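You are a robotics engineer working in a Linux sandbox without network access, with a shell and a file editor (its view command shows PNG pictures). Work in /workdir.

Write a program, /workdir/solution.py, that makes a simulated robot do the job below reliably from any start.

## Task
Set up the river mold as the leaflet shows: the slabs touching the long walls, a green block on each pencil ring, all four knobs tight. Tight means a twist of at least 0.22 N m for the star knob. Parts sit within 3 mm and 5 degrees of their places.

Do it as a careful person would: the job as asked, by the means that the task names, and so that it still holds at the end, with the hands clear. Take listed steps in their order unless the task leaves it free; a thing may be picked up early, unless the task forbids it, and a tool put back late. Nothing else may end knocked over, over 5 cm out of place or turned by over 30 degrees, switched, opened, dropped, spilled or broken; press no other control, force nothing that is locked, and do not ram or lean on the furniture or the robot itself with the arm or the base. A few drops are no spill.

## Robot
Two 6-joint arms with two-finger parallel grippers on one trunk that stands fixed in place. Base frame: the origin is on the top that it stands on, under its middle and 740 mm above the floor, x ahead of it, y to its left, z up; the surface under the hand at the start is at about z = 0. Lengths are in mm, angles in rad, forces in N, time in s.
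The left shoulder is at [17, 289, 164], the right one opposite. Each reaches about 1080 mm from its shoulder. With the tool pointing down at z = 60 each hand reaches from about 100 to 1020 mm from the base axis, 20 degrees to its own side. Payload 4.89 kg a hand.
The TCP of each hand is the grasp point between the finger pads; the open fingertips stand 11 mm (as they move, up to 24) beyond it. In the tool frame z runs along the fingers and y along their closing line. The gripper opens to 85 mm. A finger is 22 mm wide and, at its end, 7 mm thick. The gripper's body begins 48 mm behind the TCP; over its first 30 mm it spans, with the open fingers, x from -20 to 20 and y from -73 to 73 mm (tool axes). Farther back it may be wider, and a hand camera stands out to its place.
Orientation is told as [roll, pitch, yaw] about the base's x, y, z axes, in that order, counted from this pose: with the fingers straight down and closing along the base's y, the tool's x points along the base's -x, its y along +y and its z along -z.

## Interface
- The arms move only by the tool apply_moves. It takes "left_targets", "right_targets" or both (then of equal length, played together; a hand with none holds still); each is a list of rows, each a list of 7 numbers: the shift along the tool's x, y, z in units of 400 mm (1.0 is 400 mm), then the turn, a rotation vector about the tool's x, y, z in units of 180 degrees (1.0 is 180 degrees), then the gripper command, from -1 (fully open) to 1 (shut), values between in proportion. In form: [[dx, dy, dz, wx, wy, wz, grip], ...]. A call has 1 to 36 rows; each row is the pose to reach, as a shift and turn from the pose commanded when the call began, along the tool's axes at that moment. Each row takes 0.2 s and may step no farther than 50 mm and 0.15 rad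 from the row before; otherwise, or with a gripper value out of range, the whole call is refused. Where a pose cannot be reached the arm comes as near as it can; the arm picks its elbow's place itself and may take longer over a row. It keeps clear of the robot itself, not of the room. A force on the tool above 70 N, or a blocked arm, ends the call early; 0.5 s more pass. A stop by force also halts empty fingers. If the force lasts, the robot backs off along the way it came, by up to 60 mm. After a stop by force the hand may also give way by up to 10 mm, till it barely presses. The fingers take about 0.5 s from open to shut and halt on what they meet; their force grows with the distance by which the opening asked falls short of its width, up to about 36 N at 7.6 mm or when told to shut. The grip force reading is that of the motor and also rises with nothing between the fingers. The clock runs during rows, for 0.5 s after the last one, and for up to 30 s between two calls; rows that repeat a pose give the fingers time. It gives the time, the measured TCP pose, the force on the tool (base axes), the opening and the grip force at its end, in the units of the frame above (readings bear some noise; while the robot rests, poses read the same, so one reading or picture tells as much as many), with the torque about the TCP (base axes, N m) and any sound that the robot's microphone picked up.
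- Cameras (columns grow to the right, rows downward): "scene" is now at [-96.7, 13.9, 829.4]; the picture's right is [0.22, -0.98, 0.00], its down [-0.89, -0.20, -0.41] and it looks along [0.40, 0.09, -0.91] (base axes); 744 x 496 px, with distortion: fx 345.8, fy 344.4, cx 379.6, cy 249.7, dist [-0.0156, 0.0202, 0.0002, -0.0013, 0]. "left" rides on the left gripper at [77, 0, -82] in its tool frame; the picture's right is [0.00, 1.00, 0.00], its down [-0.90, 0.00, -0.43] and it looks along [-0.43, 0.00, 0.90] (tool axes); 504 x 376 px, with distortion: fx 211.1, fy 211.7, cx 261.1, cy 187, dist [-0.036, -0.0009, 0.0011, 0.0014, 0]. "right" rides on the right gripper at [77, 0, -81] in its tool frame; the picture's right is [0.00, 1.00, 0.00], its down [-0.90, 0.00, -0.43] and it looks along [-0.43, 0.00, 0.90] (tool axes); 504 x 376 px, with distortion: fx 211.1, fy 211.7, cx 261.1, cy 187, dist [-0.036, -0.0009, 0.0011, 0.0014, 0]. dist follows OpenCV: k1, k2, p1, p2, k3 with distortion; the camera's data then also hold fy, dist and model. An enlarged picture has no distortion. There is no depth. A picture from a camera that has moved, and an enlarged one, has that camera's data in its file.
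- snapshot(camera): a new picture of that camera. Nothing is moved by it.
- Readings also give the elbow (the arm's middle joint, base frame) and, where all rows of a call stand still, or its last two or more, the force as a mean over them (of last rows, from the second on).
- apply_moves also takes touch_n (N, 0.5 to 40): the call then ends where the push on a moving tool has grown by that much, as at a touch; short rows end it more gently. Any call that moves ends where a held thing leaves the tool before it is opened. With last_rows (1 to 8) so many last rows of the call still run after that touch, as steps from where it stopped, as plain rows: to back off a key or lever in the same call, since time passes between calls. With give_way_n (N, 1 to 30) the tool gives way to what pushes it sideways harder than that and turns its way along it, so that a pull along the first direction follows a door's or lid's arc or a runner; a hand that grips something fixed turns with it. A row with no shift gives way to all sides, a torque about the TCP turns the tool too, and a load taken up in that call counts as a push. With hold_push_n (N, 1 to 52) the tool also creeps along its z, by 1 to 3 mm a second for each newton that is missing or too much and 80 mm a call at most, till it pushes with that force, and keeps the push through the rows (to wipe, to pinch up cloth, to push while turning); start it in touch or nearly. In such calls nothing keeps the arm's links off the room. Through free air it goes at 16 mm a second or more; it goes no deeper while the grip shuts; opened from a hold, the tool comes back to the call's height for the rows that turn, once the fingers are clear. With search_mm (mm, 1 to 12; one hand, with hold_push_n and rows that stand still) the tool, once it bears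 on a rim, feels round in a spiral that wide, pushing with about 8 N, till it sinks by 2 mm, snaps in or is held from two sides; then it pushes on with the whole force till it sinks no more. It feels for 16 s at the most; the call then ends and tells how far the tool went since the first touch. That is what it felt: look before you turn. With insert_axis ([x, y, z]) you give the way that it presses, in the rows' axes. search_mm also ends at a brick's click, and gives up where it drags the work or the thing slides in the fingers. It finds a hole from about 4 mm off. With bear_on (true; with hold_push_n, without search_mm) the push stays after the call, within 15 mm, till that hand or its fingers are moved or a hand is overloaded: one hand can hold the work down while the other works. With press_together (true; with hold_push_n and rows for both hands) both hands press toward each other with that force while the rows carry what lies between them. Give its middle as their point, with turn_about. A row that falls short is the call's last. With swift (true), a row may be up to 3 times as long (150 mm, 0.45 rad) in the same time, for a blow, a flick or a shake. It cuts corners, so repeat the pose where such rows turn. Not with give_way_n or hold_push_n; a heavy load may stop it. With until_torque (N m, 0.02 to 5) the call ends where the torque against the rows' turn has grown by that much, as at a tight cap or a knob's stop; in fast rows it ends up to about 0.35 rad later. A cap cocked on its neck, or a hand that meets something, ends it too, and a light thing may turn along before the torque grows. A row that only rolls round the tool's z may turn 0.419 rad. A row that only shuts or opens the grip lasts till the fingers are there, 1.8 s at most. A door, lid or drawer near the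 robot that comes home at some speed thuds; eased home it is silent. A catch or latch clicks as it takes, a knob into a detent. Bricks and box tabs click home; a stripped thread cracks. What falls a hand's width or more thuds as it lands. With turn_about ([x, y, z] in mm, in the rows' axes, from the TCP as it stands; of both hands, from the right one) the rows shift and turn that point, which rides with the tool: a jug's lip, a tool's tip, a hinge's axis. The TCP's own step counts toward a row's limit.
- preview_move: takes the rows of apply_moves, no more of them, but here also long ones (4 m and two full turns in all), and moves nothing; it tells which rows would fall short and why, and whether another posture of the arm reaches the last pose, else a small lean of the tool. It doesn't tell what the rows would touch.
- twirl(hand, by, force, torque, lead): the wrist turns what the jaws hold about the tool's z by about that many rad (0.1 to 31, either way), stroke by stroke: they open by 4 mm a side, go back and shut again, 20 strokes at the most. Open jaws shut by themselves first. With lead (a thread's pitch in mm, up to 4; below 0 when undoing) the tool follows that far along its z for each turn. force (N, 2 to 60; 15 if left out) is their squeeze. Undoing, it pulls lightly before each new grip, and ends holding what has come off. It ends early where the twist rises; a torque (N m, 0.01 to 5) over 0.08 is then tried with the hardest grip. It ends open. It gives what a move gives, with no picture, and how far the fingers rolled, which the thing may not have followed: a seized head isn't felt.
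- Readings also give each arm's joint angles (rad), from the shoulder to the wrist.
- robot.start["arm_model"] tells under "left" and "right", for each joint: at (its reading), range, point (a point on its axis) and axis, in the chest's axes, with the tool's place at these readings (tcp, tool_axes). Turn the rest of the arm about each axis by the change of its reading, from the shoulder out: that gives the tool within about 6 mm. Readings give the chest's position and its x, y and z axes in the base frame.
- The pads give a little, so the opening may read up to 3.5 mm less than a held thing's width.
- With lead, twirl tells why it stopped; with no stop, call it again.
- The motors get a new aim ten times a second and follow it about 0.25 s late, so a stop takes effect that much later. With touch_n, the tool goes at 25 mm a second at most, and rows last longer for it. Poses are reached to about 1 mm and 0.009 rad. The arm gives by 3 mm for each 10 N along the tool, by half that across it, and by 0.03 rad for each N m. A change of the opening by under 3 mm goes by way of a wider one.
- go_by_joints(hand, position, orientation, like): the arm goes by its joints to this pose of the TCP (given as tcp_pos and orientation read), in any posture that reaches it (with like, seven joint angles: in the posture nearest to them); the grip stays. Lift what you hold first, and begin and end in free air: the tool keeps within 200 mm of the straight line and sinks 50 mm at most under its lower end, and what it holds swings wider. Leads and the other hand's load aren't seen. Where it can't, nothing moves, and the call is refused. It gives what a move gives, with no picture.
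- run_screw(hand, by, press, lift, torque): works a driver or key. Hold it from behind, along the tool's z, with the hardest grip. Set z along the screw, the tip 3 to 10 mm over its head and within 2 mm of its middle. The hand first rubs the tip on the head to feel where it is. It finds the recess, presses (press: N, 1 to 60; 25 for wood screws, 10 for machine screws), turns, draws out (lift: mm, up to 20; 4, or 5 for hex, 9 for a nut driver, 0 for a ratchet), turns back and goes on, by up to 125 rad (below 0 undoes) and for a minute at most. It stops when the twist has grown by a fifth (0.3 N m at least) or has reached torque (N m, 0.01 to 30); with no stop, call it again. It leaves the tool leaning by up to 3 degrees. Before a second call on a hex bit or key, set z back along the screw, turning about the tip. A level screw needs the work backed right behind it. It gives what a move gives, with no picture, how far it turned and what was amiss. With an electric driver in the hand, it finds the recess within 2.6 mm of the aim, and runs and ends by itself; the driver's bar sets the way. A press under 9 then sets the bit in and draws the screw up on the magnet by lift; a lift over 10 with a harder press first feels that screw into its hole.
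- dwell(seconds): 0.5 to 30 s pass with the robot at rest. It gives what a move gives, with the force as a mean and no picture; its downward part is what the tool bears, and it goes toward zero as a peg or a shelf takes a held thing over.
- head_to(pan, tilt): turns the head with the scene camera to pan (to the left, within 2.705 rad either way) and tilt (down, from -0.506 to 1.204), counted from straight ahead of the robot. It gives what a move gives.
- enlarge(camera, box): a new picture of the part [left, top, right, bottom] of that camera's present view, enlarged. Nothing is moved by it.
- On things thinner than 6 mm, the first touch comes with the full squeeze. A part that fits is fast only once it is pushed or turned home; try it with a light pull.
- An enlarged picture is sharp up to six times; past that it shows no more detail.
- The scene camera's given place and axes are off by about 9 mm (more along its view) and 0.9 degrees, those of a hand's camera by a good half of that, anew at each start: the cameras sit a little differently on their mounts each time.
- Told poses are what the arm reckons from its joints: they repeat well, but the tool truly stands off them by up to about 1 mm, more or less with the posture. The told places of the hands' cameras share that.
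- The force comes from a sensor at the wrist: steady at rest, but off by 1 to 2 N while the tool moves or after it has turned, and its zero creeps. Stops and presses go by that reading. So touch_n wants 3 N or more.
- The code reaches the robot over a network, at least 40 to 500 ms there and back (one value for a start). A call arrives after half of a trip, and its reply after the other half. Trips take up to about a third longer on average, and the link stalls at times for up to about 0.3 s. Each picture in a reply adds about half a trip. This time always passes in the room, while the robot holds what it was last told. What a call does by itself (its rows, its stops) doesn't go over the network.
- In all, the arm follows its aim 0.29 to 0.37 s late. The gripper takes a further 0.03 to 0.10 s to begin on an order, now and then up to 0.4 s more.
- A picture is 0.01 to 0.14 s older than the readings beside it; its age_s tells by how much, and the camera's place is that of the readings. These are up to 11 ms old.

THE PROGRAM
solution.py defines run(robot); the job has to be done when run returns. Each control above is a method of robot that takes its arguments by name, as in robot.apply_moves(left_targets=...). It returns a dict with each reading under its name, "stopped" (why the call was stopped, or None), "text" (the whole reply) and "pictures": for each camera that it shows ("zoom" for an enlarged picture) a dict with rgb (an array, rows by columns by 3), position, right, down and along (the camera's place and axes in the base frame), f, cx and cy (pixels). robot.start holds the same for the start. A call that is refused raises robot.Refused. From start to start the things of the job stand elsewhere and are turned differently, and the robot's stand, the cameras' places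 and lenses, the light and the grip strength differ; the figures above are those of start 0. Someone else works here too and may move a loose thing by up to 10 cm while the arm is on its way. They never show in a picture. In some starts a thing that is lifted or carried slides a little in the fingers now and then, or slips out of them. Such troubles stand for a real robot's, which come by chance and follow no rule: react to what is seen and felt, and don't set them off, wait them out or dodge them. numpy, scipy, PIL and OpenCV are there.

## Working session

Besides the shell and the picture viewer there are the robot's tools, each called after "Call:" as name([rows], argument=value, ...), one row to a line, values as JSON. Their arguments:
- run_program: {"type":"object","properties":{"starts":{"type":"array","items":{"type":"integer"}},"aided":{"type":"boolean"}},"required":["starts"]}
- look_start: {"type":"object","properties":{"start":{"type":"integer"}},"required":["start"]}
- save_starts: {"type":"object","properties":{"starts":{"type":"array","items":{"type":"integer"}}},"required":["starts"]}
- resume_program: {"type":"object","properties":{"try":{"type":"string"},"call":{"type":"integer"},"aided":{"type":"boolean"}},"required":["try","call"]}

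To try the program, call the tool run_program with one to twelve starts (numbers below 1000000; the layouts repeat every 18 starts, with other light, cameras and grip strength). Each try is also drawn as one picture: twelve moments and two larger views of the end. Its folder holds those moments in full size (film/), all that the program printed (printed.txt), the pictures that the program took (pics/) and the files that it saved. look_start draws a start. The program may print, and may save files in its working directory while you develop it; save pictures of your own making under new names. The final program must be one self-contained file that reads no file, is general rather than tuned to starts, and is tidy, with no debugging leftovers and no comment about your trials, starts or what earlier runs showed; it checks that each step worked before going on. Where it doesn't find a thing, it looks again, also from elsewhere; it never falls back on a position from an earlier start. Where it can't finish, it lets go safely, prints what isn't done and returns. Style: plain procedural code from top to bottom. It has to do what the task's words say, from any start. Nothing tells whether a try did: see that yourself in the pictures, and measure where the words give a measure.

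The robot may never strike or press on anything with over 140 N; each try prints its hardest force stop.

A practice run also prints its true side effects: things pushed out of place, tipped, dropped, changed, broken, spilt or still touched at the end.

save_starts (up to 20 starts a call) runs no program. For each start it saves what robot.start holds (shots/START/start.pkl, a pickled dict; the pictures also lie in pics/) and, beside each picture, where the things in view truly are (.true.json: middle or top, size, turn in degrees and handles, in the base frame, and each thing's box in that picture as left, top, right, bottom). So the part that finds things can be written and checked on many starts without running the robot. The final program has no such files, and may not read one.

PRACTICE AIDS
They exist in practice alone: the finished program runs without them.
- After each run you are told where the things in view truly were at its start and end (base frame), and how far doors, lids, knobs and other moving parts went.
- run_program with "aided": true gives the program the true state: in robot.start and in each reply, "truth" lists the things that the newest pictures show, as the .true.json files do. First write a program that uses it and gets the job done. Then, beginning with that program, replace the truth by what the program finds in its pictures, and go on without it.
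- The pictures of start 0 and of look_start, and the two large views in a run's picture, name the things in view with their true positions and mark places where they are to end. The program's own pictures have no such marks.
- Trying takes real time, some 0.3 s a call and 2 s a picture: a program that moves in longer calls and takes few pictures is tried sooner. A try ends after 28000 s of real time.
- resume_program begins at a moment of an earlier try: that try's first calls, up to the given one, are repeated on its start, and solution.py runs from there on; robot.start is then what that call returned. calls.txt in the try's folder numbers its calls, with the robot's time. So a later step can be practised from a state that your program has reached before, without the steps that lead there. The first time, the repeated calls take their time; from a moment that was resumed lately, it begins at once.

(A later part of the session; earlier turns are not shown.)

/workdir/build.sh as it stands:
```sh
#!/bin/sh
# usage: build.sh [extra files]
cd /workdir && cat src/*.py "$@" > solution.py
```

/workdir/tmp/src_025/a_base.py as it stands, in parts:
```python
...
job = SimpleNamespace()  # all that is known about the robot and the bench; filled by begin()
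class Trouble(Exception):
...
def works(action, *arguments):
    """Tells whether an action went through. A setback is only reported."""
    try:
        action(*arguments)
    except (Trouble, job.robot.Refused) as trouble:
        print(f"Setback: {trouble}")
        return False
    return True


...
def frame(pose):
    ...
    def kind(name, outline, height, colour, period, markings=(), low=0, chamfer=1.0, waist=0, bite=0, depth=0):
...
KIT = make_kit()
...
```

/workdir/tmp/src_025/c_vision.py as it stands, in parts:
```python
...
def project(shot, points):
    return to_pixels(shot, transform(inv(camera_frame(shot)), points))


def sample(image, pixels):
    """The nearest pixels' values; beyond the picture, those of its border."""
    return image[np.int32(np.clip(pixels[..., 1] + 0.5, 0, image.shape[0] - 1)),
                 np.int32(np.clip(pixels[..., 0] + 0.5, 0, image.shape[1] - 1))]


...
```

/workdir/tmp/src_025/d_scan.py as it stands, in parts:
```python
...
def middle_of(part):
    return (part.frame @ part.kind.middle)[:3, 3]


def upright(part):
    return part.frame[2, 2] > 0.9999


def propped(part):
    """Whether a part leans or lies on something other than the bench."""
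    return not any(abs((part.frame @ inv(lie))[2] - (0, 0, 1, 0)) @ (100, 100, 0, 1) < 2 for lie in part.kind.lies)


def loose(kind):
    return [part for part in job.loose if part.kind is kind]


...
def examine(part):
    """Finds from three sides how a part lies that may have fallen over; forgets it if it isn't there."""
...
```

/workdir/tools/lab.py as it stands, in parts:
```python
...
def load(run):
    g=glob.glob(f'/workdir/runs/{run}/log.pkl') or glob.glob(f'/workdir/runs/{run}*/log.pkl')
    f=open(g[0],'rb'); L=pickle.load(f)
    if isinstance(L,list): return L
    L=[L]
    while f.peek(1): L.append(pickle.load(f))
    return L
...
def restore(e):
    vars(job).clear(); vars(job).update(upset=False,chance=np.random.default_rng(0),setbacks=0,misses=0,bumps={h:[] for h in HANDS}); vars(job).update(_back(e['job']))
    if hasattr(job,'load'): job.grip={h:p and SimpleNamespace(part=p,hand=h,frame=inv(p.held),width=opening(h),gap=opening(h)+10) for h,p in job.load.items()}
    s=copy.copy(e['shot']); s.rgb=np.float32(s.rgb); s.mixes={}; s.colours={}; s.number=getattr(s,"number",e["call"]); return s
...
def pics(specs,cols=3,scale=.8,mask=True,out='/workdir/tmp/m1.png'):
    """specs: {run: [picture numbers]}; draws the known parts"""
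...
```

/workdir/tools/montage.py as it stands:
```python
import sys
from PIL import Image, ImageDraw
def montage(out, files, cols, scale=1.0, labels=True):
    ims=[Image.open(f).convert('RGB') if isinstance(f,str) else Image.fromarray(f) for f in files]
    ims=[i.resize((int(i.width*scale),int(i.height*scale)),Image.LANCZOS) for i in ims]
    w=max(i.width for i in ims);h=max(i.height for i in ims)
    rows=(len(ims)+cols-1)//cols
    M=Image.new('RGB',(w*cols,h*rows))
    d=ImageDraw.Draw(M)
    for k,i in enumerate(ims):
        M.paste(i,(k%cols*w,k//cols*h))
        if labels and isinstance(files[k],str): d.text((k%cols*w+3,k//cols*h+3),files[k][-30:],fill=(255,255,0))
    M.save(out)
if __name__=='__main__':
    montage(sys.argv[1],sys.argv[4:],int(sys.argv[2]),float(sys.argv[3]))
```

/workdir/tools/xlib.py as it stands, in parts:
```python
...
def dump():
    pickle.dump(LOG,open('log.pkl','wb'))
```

```bash
cd /workdir && for r in 72 74 73; do echo == $r; grep -E "^(TIP|INSERT|PUT_DOWN|FEEL_TOP)|sound|thud|left the tool" runs/025_start$r/log.txt | grep -v "knob\|block\|^Setback" | sed -E 's/ T \[[^]]*\]//; s/the commanded pose.*measured one//' | cut -c1-190; done
```

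```text
== 72
   [43 t=90.7 l insert>travel [368.7 371.4 168.2   0.3   0.4 -26.1] F [-0.5, 1.2, 1.5] w 28.3 heard: thud
TIP long wall 5 [369.16 371.65 169.51  -0.    -0.07 -26.38]
INSERT ? NameError("name 'height' is not defined")
   [70 t=155.6 l insert>travel [384.6 498.6 170.3   0.3  -0.1  36.8] F [1.5, 0.2, -1.1] w 28.3 heard: thud
TIP long wall 4 [385.77 497.98 170.    -0.02   0.02  36.55]
INSERT ? NameError("name 'height' is not defined")
   [92 t=207.8 l insert>travel [374.  571.  169.3   0.2   0.1  27.4] F [0.1, 0.0, -0.8] w 0.0 stopped in row 7 (left hand): the held thing left the tool; 
INSERT ? NameError("name 'height' is not defined")
INSERT long wall -0.2
PUT_DOWN long wall [ 464.   -180.      0.      0.      0.    178.76] [ 444.   -179.57   47.77    0.      0.     -1.24]
   [149 t=335.3 r insert>travel [ 419.1 -112.7  170.    -0.2   -0.2  -23.7] F [-1.3, -0.1, 0.9] w 28.3 heard: thud
TIP long wall 4 [ 418.28 -112.44  169.87    0.     -0.04  -23.54]
INSERT ? NameError("name 'height' is not defined")
   [168 t=387.1 r insert>travel [397.4 -82.3 169.3   0.1  -0.1 -35.4] F [-1.9, -0.6, 1.0] w 28.3 heard: thud
TIP long wall 5 [397.24 -82.49 169.89  -0.     0.02 -35.24]
INSERT ? NameError("name 'height' is not defined")
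PUT_DOWN long wall [410. 504.   0.   0.   0.   0.] [430.   504.    47.77   0.     0.     0.  ]
INSERT long wall 5.2
FEEL_TOP long wall 0.0
INSERT short wall 0.1
TIP short wall 4 [270.71 -73.93 138.01  -0.01  -0.07  58.73]
INSERT ? NameError("name 'height' is not defined")
TIP short wall 5 [292.04 -67.36 138.51  -0.01  -0.01  44.99]
INSERT ? NameError("name 'height' is not defined")
PUT_DOWN short wall [464. 504.   0.   0.   0.   0.] [484.   504.    47.95   0.     0.     0.  ]
INSERT short wall 0.0
INSERT slab -0.4
INSERT slab -0.2
INSERT ? NameError("name 'height' is not defined")
   [443 t=1006.3 r insert>travel [356.5 -43.  118.5  -0.1  -0.1 -13.2] F [1.2, 0.2, -0.5] w 38.4 heard: thud
INSERT ? NameError("name 'height' is not defined")
INSERT bar 8.1
FEEL_TOP bar -0.7
INSERT bar 0.3
INSERT ? NameError("name 'height' is not defined")
INSERT ? NameError("name 'height' is not defined")
   [671 t=1444.5 r free_hands>get_clear [ 267.6 -139.9   55.6    0.3    0.     9.5] F [0.6, -0.2, 0.8] w 0.0 stopped in row 1 (right hand): the held thing left the tool; 
   [839 t=1860.6 r put_down>travel [ 398.1 -216.2   55.5    0.4   55.1  -30.2] F [-1.3, 0.7, 1.2] w 0.0 stopped in row 7 (right hand): the held thing left the tool; 
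   [970 t=2222.5 r pick_up>pick_up [ 441.4 -231.    51.6   -0.4   54.5  137.8] F [0.5, 0.4, 0.5] w 0.0 stopped in row 4 (right hand): the held thing left the tool; 
== 74
INSERT long wall -0.1
   [73 t=159.1 l insert>travel [380.7 453.3 169.5   0.2  -0.2 -33.3] F [-0.2, 2.3, -0.5] w 28.3 heard: thud
TIP long wall 5 [381.04 453.9  169.87  -0.01  -0.07 -33.14]
INSERT ? NameError("name 'height' is not defined")
PUT_DOWN long wall [ 498.   -216.      0.      0.      0.   -158.89] [ 516.66 -208.8    47.77    0.      0.     21.11]
TIP long wall 6 [ 421.58 -106.84  169.89    0.      0.    -18.71]
INSERT ? NameError("name 'height' is not defined")
PUT_DOWN long wall [444. 486.   0.   0.   0.   0.] [424.   486.    47.77   0.     0.     0.  ]
INSERT long wall 0.4
INSERT short wall 0.2
PUT_DOWN short wall [444.   468.     0.     0.     0.   178.76] [424.   468.43  47.95   0.     0.    -1.24]
INSERT short wall -0.1
   [278 t=674.7 l insert>travel [392.4 316.3 146.4  -0.1   0.2 -23.4] F [0.3, 1.2, -0.7] w 56.0 heard: thud
TIP slab 4 [392.26 316.46 147.18   0.     0.01 -23.55]
INSERT ? NameError("name 'height' is not defined")
INSERT slab -0.2
PUT_DOWN slab [354. 414.   0.   0.   0.   0.] [433.07 420.57  26.2    0.    34.61   0.  ]
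   [341 t=815.9 l insert>travel [353.8 237.5 146.7   0.2   0.2  55.7] F [0.4, -3.0, 0.9] w 0.0 heard: thud | stopped in row 13 (left hand): the held thing left the tool; 
INSERT ? NameError("name 'height' is not defined")
INSERT slab 0.0
INSERT ? NameError("name 'height' is not defined")
INSERT ? NameError("name 'height' is not defined")
PUT_DOWN bar [ 426. -180.    0.    0.    0.    0.] [ 427.2  -180.     26.8     0.     -0.19    0.  ]
INSERT ? NameError("name 'height' is not defined")
   [598 t=1407.8 l insert>travel [434.1 317.8 118.9   0.2  -0.2 -49.2] F [-0.1, -2.2, 0.4] w 38.5 heard: thud
INSERT ? NameError("name 'height' is not defined")
   [642 t=1488.6 r insert>travel [401.  -27.1 147.5  -0.5   0.   -0.4] F [-0.3, -0.1, -0.3] w 33.9 heard: thud
TIP bar 5 [401.49 -28.67 148.82   0.    -0.06  -0.12]
INSERT ? NameError("name 'height' is not defined")
   [662 t=1533.1 r insert>travel [ 520.1 -177.3  278.8   -0.1    0.3   11.9] F [-0.2, -0.4, -0.2] w 33.9 heard: thud
TIP bar 6 [ 519.73 -177.16  278.92   -0.01    0.01   11.67]
INSERT ? NameError("name 'height' is not defined")
INSERT bar -0.1
PUT_DOWN bar [408. 414.   0.   0.   0.   0.] [428.   414.    26.46   0.     0.     0.  ]
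   [724 t=1657.6 l insert>travel [400.4 347.9 147.5   0.2   0.1   0. ] F [-0.8, -0.1, 0.0] w 0.0 stopped in row 8 (left hand): the held thing left the tool; 
INSERT ? NameError("name 'height' is not defined")
   [742 t=1693.4 l insert>travel [392.2 267.9 148.3   0.3   0.   -5.4] F [-0.2, -0.1, -0.4] w 33.9 heard: thud
TIP bar 6 [390.93 268.2  148.48  -0.     0.04  -5.33]
INSERT ? NameError("name 'height' is not defined")
INSERT bar 0.4
   [777 t=1761.6 r insert>travel [ 299.1 -146.2  148.9    0.     0.2    5.9] F [0.3, 0.2, -0.4] w 44.1 heard: thud
INSERT ? NameError("name 'height' is not defined")
   [803 t=1829.8 r insert>travel [ 296.1 -147.1  148.    -0.3    0.1   -9.8] F [0.2, 0.2, -0.2] w 44.1 heard: thud
INSERT ? NameError("name 'height' is not defined")
INSERT ? NameError("name 'height' is not defined")
== 73
INSERT long wall 0.1
TIP long wall 4 [357.2  468.51 169.43  -0.02  -0.08 -14.08]
INSERT ? NameError("name 'height' is not defined")
   [92 t=185.8 l insert>travel [350.3 429.9 168.5   0.3   0.2 -21.9] F [1.3, -0.2, 0.0] w 28.3 heard: thud
TIP long wall 5 [349.92 429.97 169.16  -0.    -0.08 -21.93]
INSERT ? NameError("name 'height' is not defined")
PUT_DOWN long wall [ 498.   -250.      0.      0.      0.    178.76] [ 518.   -250.43   47.77    0.      0.     -1.24]
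INSERT long wall -0.0
INSERT short wall 0.0
TIP short wall 5 [307.12 -52.03 137.95  -0.     8.4   21.37]
INSERT ? NameError("name 'height' is not defined")
PUT_DOWN short wall [ 318. -142.    0.    0.    0.    0.] [ 321.45 -142.     48.06    0.      8.73    0.  ]
INSERT short wall -0.1
INSERT slab -0.7
INSERT slab -1.0
   [662 t=1491.0 r insert>travel [ 464.6 -194.6  149.2   -0.1    0.   -14.1] F [-0.2, -0.4, 0.0] w 33.9 heard: thud
TIP bar 5 [ 464.79 -194.01  149.08   -0.01   -0.04  -14.38]
INSERT ? NameError("name 'height' is not defined")
INSERT bar -0.0
INSERT bar 0.3
INSERT ? NameError("name 'height' is not defined")
```

```bash
cd /workdir && ./build.sh && grep -E "^(TIP|PICK)" runs/025_start68/log.txt | tail -2 | cut -c1-100; grep -E "^(TIP|PICK|EXAM)" runs/025_start71/log.txt | tail -3 | cut -c1-100;  grep -E "^(TIP|PICK)" runs/025_start69/log.txt | tail -2 | cut -c1-100; cat > tmp/h2.py <<'E'
from lab import *
L=load('025_start64'); a=[k for k,e in enumerate(L) if 'pick_up' in e['by']][-2:]; a=[a[0],a[1]-1,a[1]]; del L
def best(r,p,n):
    L=load(r); o=[]
    for k in range(len(L)-150,len(L)):
        s=restore(L[k]); q=project(s,[p])[0]
        if s.camera!='scene' and (q>40).all() and (q<(510,380)).all(): o.append((norm(q-s.centre)+300*(not sample(s.seen,q)),k))
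    return [k for _,k in sorted(o)[:3*n:3]]
pics({'025_start64':a,'025_start71':best('025_start71',(56,-51,12),2),'025_start69':best('025_start69',(58,74,12),1),'025_start68':best('025_start68',(381,-102,64),3)},3,.85,True)
E
./py tmp/h2.py
```

```text
PICK short wall right [ 452.61 -239.92   -0.08    0.04   -0.    157.92] grip [  0.     0.    47.95  
TIP short wall 5 [367.7  -95.95 137.98   0.    -0.23   0.01]
EXAMINE block 0 [ 57.2  -50.76  11.99]
EXAMINE block 0 [ 57.25 -50.79  11.99]
EXAMINE block 0 [ 57.23 -50.78  11.99]
PICK knob right [ 311.3  -164.63   18.54  131.95   90.     49.92] grip [-12.91   0.86  25.71  -0.   
PICK knob right [ 369.4  -231.1     0.01    0.      0.   -177.95] grip [  0.     0.86  26.54   0.   
```

View /workdir/tmp/m1.png

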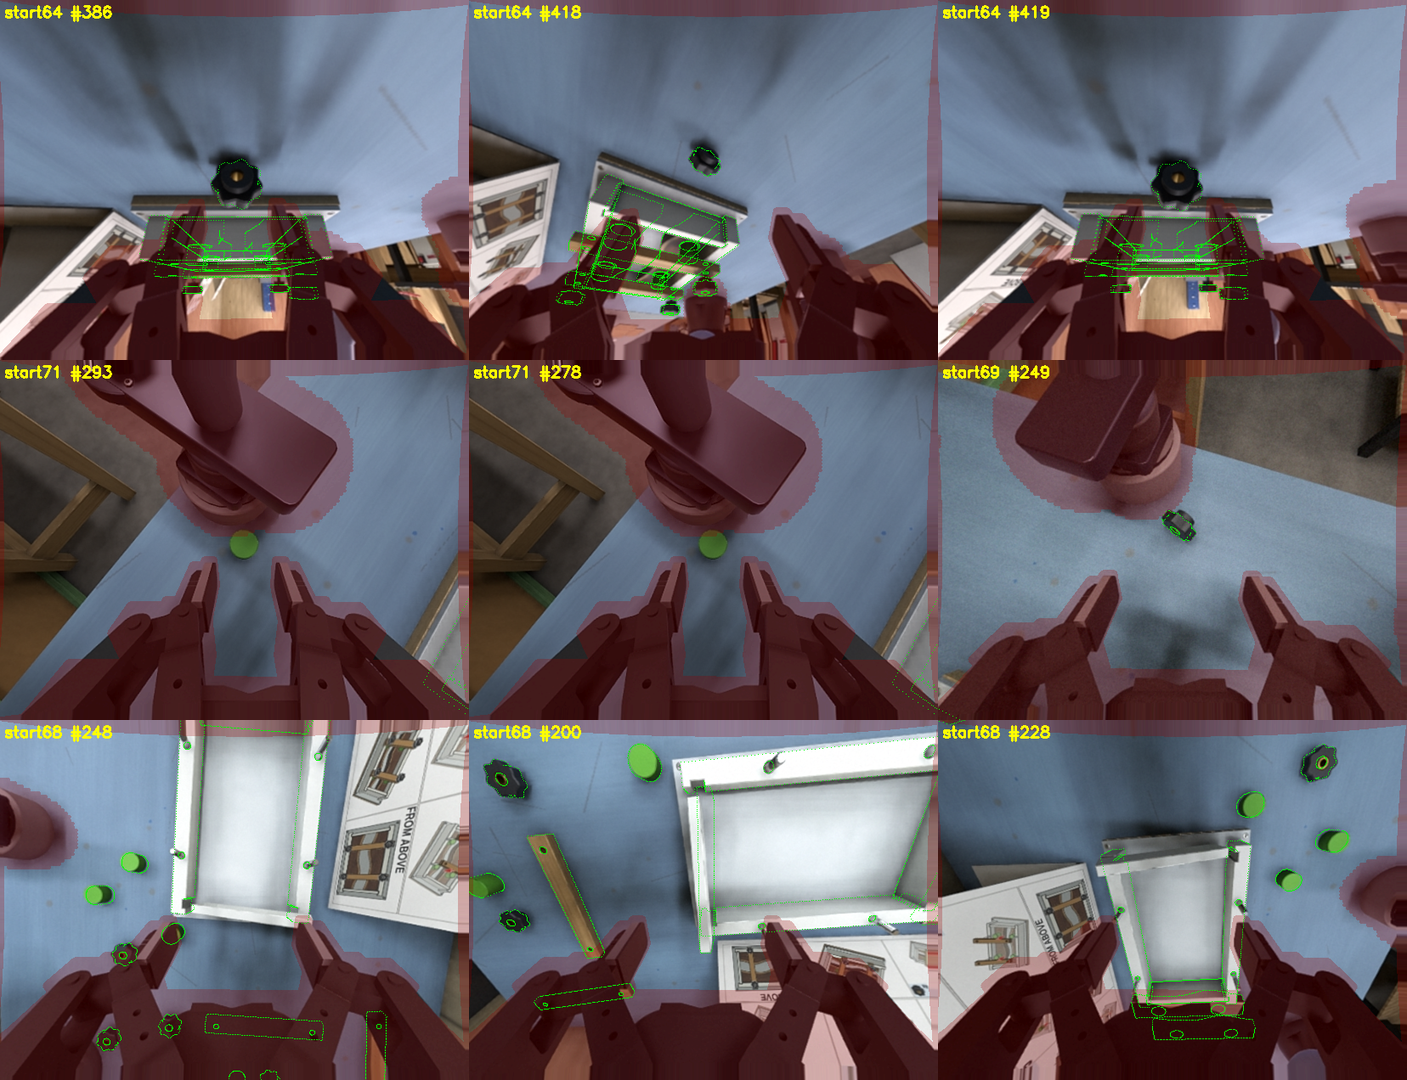

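```bash
cd /workdir && for r in 71 69 70 65; do ./ev 025_start$r | grep  'knob\|==\|block\|Setback' | grep -v "^INSERT\|on purpose" | sed -E 's/ gap [0-9]+//; s/Setback: //' | cut -c1-90 | awk '{k=$0; if (!(k in s) || k ~ /PICK|PUT/) print; s[k]=1}' | tail -$([ $r = 71 -o $r = 69 ] && echo 16 || echo 30); done
```

```text
EXAMINE block 0 [56 -50 12]
PICK block right [215 -115 0 -0 0 -7] grip [0 0 29 0 0 0] final True
PICK block left [178 211 0 0 0 -10] grip [1 0 29 0 8 14] final True
TIP block 5 [303 117 149 0 8 0]
EXAMINE block 2 [219 218 12 0 0 84]
EXAMINE block 0 [57 -49 12]
PICK block left [219 218 0 -0 0 80] grip [0 0 29 0 0 -60] final True
TIP block 4 [306 134 149 0 0 7]
EXAMINE block 2 [221 338 12 0 0 84]
EXAMINE block 2 [56 -50 12 0 0 86]
PICK block left [221 338 0 0 0 79] grip [-2 -2 28 0 17 -135] final True
PICK block right [56 -50 0 0 0 86] grip [-4 -4 28 0 34 -135] final True
the fingers met something on their way to the block
EXAMINE block 0 [57 -50 11]
no block is to be found
Stopped: a block can't be put in its place
EXAMINE knob 1 [65 71 18 -4 -90 -13]
EXAMINE knob 1 [65 71 18 -7 -90 -11]
EXAMINE knob 1 [65 71 18 98 -90 -116]
EXAMINE knob 1 [57 74 18 -163 90 178]
EXAMINE knob 1 [57 74 18 -152 90 -170]
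EXAMINE knob 1 [58 75 18 57 -90 104]
EXAMINE knob 1 [65 73 18 22 90 -175]
EXAMINE knob 1 [57 74 18 -161 90 -179]
EXAMINE knob 1 [57 74 18 -26 90 -44]
EXAMINE knob 1 [66 74 18 -125 90 37]
EXAMINE knob 1 [64 71 18 5 -90 -23]
EXAMINE knob 1 [57 73 18 6 90 -9]
EXAMINE knob 1 [58 75 18 9 -90 152]
EXAMINE knob 1 [57 74 18 -154 90 -172]
EXAMINE knob 1 [57 74 18 -169 90 171]
Stopped: a knob can't be put in its place
EXAMINE knob 1 [429 -234 12 179 0 -34]
PICK knob right [429 -234 21 179 0 -33] grip [9 0 -6 180 -54 0] final False
the fingers met something on their way to the knob
EXAMINE knob 1 [429 -234 12 -179 3 -34]
PICK knob right [429 -235 21 -179 3 -34] grip [-1 -9 -6 -180 -54 -102] final False
PUT_DOWN knob [482 -144 19 180 0 180]
EXAMINE knob 1 [480 -143 9 180 0 23]
PICK knob right [480 -144 19 -180 0 24] grip [-2 8 -6 -180 -54 102] final False
PUT_DOWN knob [410 -180 19 180 0 43]
EXAMINE knob 1 [409 -180 12 179 0 94]
PICK knob right [409 -180 21 179 0 94] grip [-2 8 -6 -180 -54 102] final False
PUT_DOWN knob [356 -144 19 180 0 43]
EXAMINE knob 1 [355 -142 9 -180 0 -60]
PICK knob right [355 -142 19 180 0 -60] grip [9 0 -6 180 -54 0] final False
PUT_DOWN knob [428 -260 18 89 -90 0]
EXAMINE knob 1 [425 -276 9 0 0 -65]
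a knob was hemmed in
EXAMINE knob 0 [407 -57 18 -8 90 -97]
EXAMINE knob 1 [463 -212 11 -178 0 -82]
PICK knob right [463 -213 21 -178 0 -81] grip [-5 7 -6 -180 -54 128] final False
PUT_DOWN knob [374 -162 19 180 0 65]
EXAMINE knob 0 [468 -63 9 -180 0 144]
EXAMINE knob 1 [373 -161 12 -178 0 -137]
PICK knob right [373 -161 22 -178 0 -138] grip [1 -9 -6 180 -54 -77] final False
PUT_DOWN knob [392 -216 19 180 0 -23]
EXAMINE knob 1 [390 -217 12 -178 0 80]
EXAMINE knob 1 [425 -270 20 -85 -78 174]
PICK knob right [391 -217 21 -178 0 80] grip [1 -9 -6 180 -54 -77] final False
PUT_DOWN knob [446 -198 19 180 0 65]
Stopped: a knob can't be put in its place
EXAMINE knob 0 [113 -336 37]
PICK knob right [376 -259 19 180 0 -158] grip [-8 -4 -6 -180 -54 -154] final False
the knob isn't where it was
EXAMINE knob 1 [375 -258 9 180 0 -152]
EXAMINE knob 0 [432 11 18 -165 90 -167]
PICK knob right [377 -257 19 180 0 -155] grip [-8 -4 -6 -180 -54 -154] final False
EXAMINE knob 1 [374 -253 19 -69 82 -164]
EXAMINE knob 1 [89 -32 9 0 0 -155]
PICK knob right [89 -32 0 0 -0 -155] grip [-3 5 27 0 34 128] final True
EXAMINE knob 1 [376 -258 9 -180 0 112]
PICK knob right [376 -256 19 -180 0 103] grip [-2 8 -6 -180 -54 102] final False
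EXAMINE knob 1 [376 -257 9 -180 0 9]
PICK knob right [377 -256 19 -180 0 -0] grip [9 0 -6 180 -54 0] final False
EXAMINE knob 1 [-52 -92 18 0 -90 -0]
EXAMINE knob 1 [-52 -73 18 11 90 -173]
the left hand stopped on its way: out of reach
EXAMINE knob 1 [378 -259 9 -180 0 -50]
EXAMINE knob 1 [376 -257 9 180 0 -143]
PICK knob right [376 -256 19 180 0 -145] grip [-8 -4 -6 -180 -54 -154] final False
EXAMINE knob 1 [373 -253 18 -58 90 -149]
EXAMINE knob 1 [373 -253 18 -128 90 140]
PICK knob right [373 -244 18 -130 90 139] grip [-12 0 12 180 -54 180] final False
PUT_DOWN knob [447 -225 18 114 90 0]
EXAMINE knob 1 [445 -234 18 -160 90 73]
PICK knob right [451 -226 18 -162 90 72] grip [-12 0 12 180 -54 180] final False
PUT_DOWN knob [378 -191 18 136 90 0]
EXAMINE knob 1 [371 -200 18 -40 90 168]
PICK knob left [379 -196 18 -44 90 162] grip [-12 0 25 0 54 180] final False
PUT_DOWN knob [390 396 0 0 0 178]
PICK knob left [390 396 0 0 -0 169] grip [0 -0 26 0 0 -77] final True
```

```bash
cd /workdir && cat > tmp/h5.py <<'E'
from lab import *
# collect examine cases of knobs and pick_up views of fallen knobs
cases=[]; picks=[]
for r in sorted(glob.glob('runs/02[45]_*')):
    if not os.path.exists(r+'/log.pkl'): continue
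    L=load(r[5:]); k=0
    while k<len(L):
        if 'pick_up' in L[k]['by'] and L[k]['tag']=='knob':
            restore(L[k])
            if any(not upright(p) for p in loose(KIT['knob'])) and 'fetch' in L[k-1]['by'] and 'pick_up' not in L[k-1]['by']: picks.append((r[5:],k,L[k]))
        if 'examine' not in L[k]['by']: k+=1; continue
        ks=[j for j in range(k,min(k+3,len(L))) if 'examine' in L[j]['by']]; k=ks[-1]+1
        s=restore(L[ks[0]]); c=[p for p in job.loose if p.suspect]
        if c and c[0].kind.name=='knob': cases.append((r[5:],ks,[L[j] for j in ks]))
print(len(cases),len(picks)); pickle.dump(cases,open('tmp/knobcases.pkl','wb')); pickle.dump(picks,open('tmp/knobpicks.pkl','wb'))
print([t for t in cases[5][2][0]['truth'] if 'knob' in t['name']][:1])
E
./py tmp/h5.py; grep -n -B6 -A8 "fingers met something on their way to the block" runs/025_start71/log.txt | cut -c1-190;  grep -n -B5 "left hand stopped on its way: out of reach" runs/025_start65/log.txt | cut -c1-190; grep -n -B4 "out of reach" runs/025_start67/log.txt | cut -c1-190
```

```text
252 150
[{'name': 'star knob', 'centre': [68.0, -178.0, 10.0], 'size': [37.0, 37.0, 19.0], 'yaw': -88.0, 'tilt': 0, 'foot_top_z': [0.0, 19.0]}]
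733-   .633 t=1266.0 r pick_up>travel [ 68.4 -64.6  60.7   0.   34.9 -49. ] F [2.9, 0.7, 2.5] T [-0.19, 0.22, 0.18] w 40.1 
734-   .634 look#275 right pick_up>pick_up [-0.42  0.11  2.25  0.05  0.43  0.29]
735-   .635 t=1267.8 r pick_up>travel [ 68.5 -65.7  57.9  -0.4  34.4 -53.5] F [3.2, 0.7, 2.9] T [-0.21, 0.24, 0.24] w 40.1 
736-   .636 look#276 right pick_up>pick_up [-0.35  0.18 -0.67 -0.35 -0.09 -0.3 ]
737-   [637 t=1269.4 r pick_up>pick_up [ 65.8 -61.8  51.7   0.2  34.1 -53.6] F [0.0, -0.8, 0.6] T [0.05, -0.01, -0.05] w 40.1 right hand out of reach, approached as far as the arm can: row 3
738-   .638 t=1271.0 r pick_up>pick_up [ 65.9 -61.8  51.7   0.2  34.1 -53.6] F [-0.2, -0.5, -0.1] T [0.07, -0.01, -0.05] w 40.1 
739:Setback: the fingers met something on their way to the block
740-   .639 t=1274.7 r free_hands>get_clear [ 80.7 -82.4 100.3   0.2  34.1 -53.6] F [0.0, 0.5, -0.3] T [-0.04, 0.01, 0.03] w 40.1 
741-EXAMINE block 0 [ 57.37 -50.78  11.97]
742-Setback: no block is to be found
743-   .640 look#277 left search>search [-1.58 -0.49  0.53  0.09  0.05  0.13]
744-   .641 look#278 right search>search [ 0.03 -0.5  -0.09  0.04 -0.06 -0.06]
745-   .642 look#279 scene search>search 
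746-EXAMINE block 0 [ 57.25 -50.79  11.99]
747-Setback: no block is to be found
1324-   .1139 look#485 right search>search [-0.58 -0.52  0.91  0.1  -0.08 -0.05]
1325-   .1140 look#486 scene search>search 
1326-   .1141 t=2681.4 l works>travel [570.6 667.8 200.9   0.2  -0.2 -29.7] F [-1.0, -1.0, 0.7] T [0.11, -0.13, -0.01] w 85.1 
1327-   .1142 t=2683.1 r works>travel [ 478.9 -320.1  301.5    0.1   -0.2    0. ] F [0.2, -0.9, -0.7] T [0.12, 0.02, -0.05] w 84.7 
1328-   .1143 t=2685.8 l works>travel [505.3 566.7 197.    0.2   5.  -26.4] F [0.0, -0.8, 0.6] T [0.1, -0.01, -0.05] w 85.1 
1329:Setback: the left hand stopped on its way: out of reach
866-   .734 t=1656.9 r set_up>install [459.  162.3 180.8   0.3  25.9  -4.4] F [-0.2, 0.1, -0.3] T [-0.01, 0.0, -0.01] w 42.0 
867-   .735 t=1662.3 r works>travel [ 339.2 -211.   121.     0.7   -0.3  -15.5] F [-0.6, 0.9, 0.9] T [-0.12, -0.07, 0.04] w 85.3 
868-   .736 t=1664.0 r works>travel [ 339.2 -211.   121.     0.7   -0.3  -15.5] F [-0.2, 0.5, 0.9] T [-0.05, 0.0, 0.04] w 85.3 
869-   .737 t=1666.2 r works>travel [ 359.4 -138.   136.1   -0.2    5.3  -14.3] F [-0.3, 0.1, 0.3] T [-0.01, -0.04, 0.05] w 85.3 
870:Setback: the right hand stopped on its way: out of reach
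```

```bash
cd /workdir && cat > tmp/h6.py <<'E'
from lab import *
from multiprocessing import Pool
import warnings; warnings.simplefilter('ignore')
cases=pickle.load(open('tmp/knobcases.pkl','rb'))
def one(i):
    r,ks,E=cases[i]
    shots=[restore(e) for e in E]+[None]*2
    S.view=lambda *a,**kw: shots.pop(0)
    p=[p for p in job.loose if p.suspect][0]; m0=middle_of(p)
    T=[t for e in E for t in e['truth'] if t['name']=='star knob' and norm(t['centre']-m0)<45 and t['centre'][2]<80]
    T=sorted(T,key=lambda t:norm(t['centre']-m0))
    examine(p); found=p in job.loose
    if not T: return i,'ghost kept' if found else 'ghost ok',r,ks,m0.round()
    t=T[0]
    if not found: return i,'lost',r,ks,m0.round(),t['centre'],t['tilt']
    tilt=np.degrees(np.arccos(np.clip(p.frame[2,2],-1,1))); d=middle_of(p)-t['centre']
    return i,('tilt wrong' if abs(tilt-t['tilt'])>25 else 'off' if norm(d)>2.6 else 'propped' if propped(p) else 'ok %d'%(round(t['tilt']/90)*90)),r,ks,d.round(1),round(tilt),t['tilt'],(m0-t['centre']).round()
if __name__=='__main__':
    with Pool(2) as P: R=P.map(one,range(len(cases)),1)
    from collections import Counter
    print(Counter(x[1] for x in R)); pickle.dump(R,open('tmp/h6.pkl','wb'))
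    n=Counter()
    for x in R:
        n[x[1]]+=1
        if 'ok' not in x[1] and n[x[1]]<10: print(*x)
E
time timeout 570 ./py tmp/h6.py
```

```text
Counter({'ok 180': 38, 'ghost kept': 38, 'ghost ok': 37, 'ok 0': 36, 'lost': 29, 'ok 90': 28, 'propped': 21, 'off': 18, 'tilt wrong': 7})
0 lost 024_start61 [74, 75, 76] [ 241. -391.   10.] [242.0, -391.0, 10.0] 0
1 lost 024_start61 [105, 106, 107] [ 242. -391.   10.] [242.0, -391.0, 10.0] 0
2 tilt wrong 024_start61 [120, 121, 122] [ 0.6 -2.7 -0.5] 180 0 [-0. -0. -0.]
3 lost 024_start61 [135, 136, 137] [ 242. -391.   10.] [242.0, -391.0, 10.0] 0
4 lost 024_start61 [144, 145, 146] [ 242. -391.   10.] [242.0, -391.0, 10.0] 0
5 lost 024_start61 [157, 158, 159] [ 242. -391.   10.] [242.0, -391.0, 10.0] 0
6 lost 024_start61 [171, 172, 173] [ 242. -391.   10.] [242.0, -391.0, 10.0] 0
7 lost 024_start61 [177, 178, 179] [ 242. -391.   10.] [242.0, -391.0, 10.0] 0
8 lost 024_start61 [180, 181, 182] [ 242. -391.   10.] [242.0, -391.0, 10.0] 0
9 lost 024_start61 [183, 184, 185] [ 242. -391.   10.] [242.0, -391.0, 10.0] 0
14 tilt wrong 024_start61 [204, 205, 206] [ 2.3 -8.4 -0.5] 180 0 [-0. -0. -0.]
25 ghost kept 024_start62 [218, 219, 220] [ -1. 684.  57.]
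57 propped 025_start64 [232, 233, 234] [0.7 0.2 2.4] 179 180 [-5.  3. -1.]
58 off 025_start64 [241, 242, 243] [ 0.9 -0.8  2.6] 179 180 [ 0. -3. -0.]
60 propped 025_start64 [253, 254, 255] [-0.1  0.4  2.5] 178 180 [ 1. -1. -0.]
64 propped 025_start64 [277, 278, 279] [0.1 0.3 1.5] 39 42 [ 1.  3. -4.]
65 off 025_start64 [286, 287, 288] [ 0.2 -0.   2.6] 178 180 [-1. -1.  1.]
93 propped 025_start65 [333, 334, 335] [-0.3 -0.1  2.2] 176 180 [-1.  0. -0.]
95 propped 025_start65 [350, 351, 352] [ 0.6 -0.   2.2] 177 180 [ 0.  0. -0.]
96 propped 025_start65 [359, 360, 361] [-0.1  0.1  2.2] 176 180 [ 1. -1. -0.]
98 tilt wrong 025_start65 [375, 376, 377] [ 4.5 -4.9 -8.5] 180 90 [-20.   2.   1.]
100 tilt wrong 025_start65 [403, 404, 405] [ 2.2 -3.6 -8.5] 180 90 [ 2. -6. -8.]
102 tilt wrong 025_start65 [429, 430, 431] [ 1.9 -4.3 -8.5] 180 90 [ 4. -6. -8.]
104 propped 025_start65 [446, 447, 448] [0.  0.4 1.3] 87 90 [ 1. -6. -8.]
108 ghost kept 025_start65 [478, 479, 480] [-34. -78.   9.]
110 tilt wrong 025_start65 [488, 489, 490] [ 4.3 -5.8 -8.5] 180 90 [ 3. -5. -8.]
111 tilt wrong 025_start65 [495, 496, 497] [ 2.2 -3.1 -8.5] 180 90 [-0. -4.  7.]
116 propped 025_start67 [244, 245, 246] [-0.7  1.1  1.6] 178 180 [ 2.  4. -1.]
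117 propped 025_start67 [252, 253, 254] [-0.7  1.   1.9] 180 180 [-2.  2. -0.]
118 ghost kept 025_start67 [261, 262, 263] [ 428. -250.   10.]
119 ghost kept 025_start67 [270, 271, 272] [129. 127.  10.]
120 ghost kept 025_start67 [284, 285, 286] [ 327. -208.    9.]
121 ghost kept 025_start67 [296, 297, 298] [ 446. -160.   10.]
122 ghost kept 025_start67 [305, 306, 307] [ 356. -232.   10.]
123 ghost kept 025_start67 [313, 314, 315] [ 410. -178.   19.]
128 ghost kept 025_start67 [343, 344, 345] [ 392. -160.   10.]
145 off 025_start69 [191, 192, 193] [8.1 0.5 0.5] 90 90 [ 8. -6. 19.]
146 off 025_start69 [211, 212, 213] [ 7.2 -2.2  0.5] 90 90 [8. 0. 1.]
147 off 025_start69 [214, 215, 216] [ 7.1 -2.4  0.5] 90 90 [ 7. -2.  1.]
148 off 025_start69 [217, 218, 219] [ 7.1 -2.9  0.5] 90 90 [ 7. -2.  1.]
152 off 025_start69 [229, 230, 231] [ 7.9 -0.1  0.5] 90 90 [0. 2. 1.]
155 off 025_start69 [238, 239, 240] [8.1 0.5 0.5] 90 90 [-0.  1.  1.]
156 off 025_start69 [241, 242, 243] [8.2 0.7 0.5] 90 90 [8. 0. 1.]
real	6m21.760s
user	12m26.165s
sys	0m3.793s
```

```bash
cd /workdir && cat > tmp/h7.py <<'E'
from lab import *
cases=pickle.load(open('tmp/knobcases.pkl','rb')); R=pickle.load(open('tmp/h6.pkl','rb'))
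ids=[57,98,111,145]+[x[0] for x in R if x[1]=='ok 90'][::7]
ims=[]
for i in ids:
    r,ks,E=cases[i]
    for e in E:
        s=restore(e); p=[p for p in job.loose if p.suspect][0]
        T=[t for e in E for t in e['truth'] if t['name']=='star knob' and norm(t['centre']-middle_of(p))<45][0]
        q=project(s,[T['centre']])[0]
        im=cv2.getRectSubPix(np.float32(s.rgb),(76,76),tuple(map(float,q))); im=np.uint8(np.clip(255*(im/200)**.6,0,255))
        im=cv2.resize(im,None,fx=3,fy=3,interpolation=cv2.INTER_CUBIC); cv2.putText(im,f"{i} {T['tilt']}",(3,14),0,.5,(255,255,0),1); ims.append(im)
montage('tmp/m1.png',ims,6,1)
E
./py tmp/h7.py
```

```text
(no output)
```

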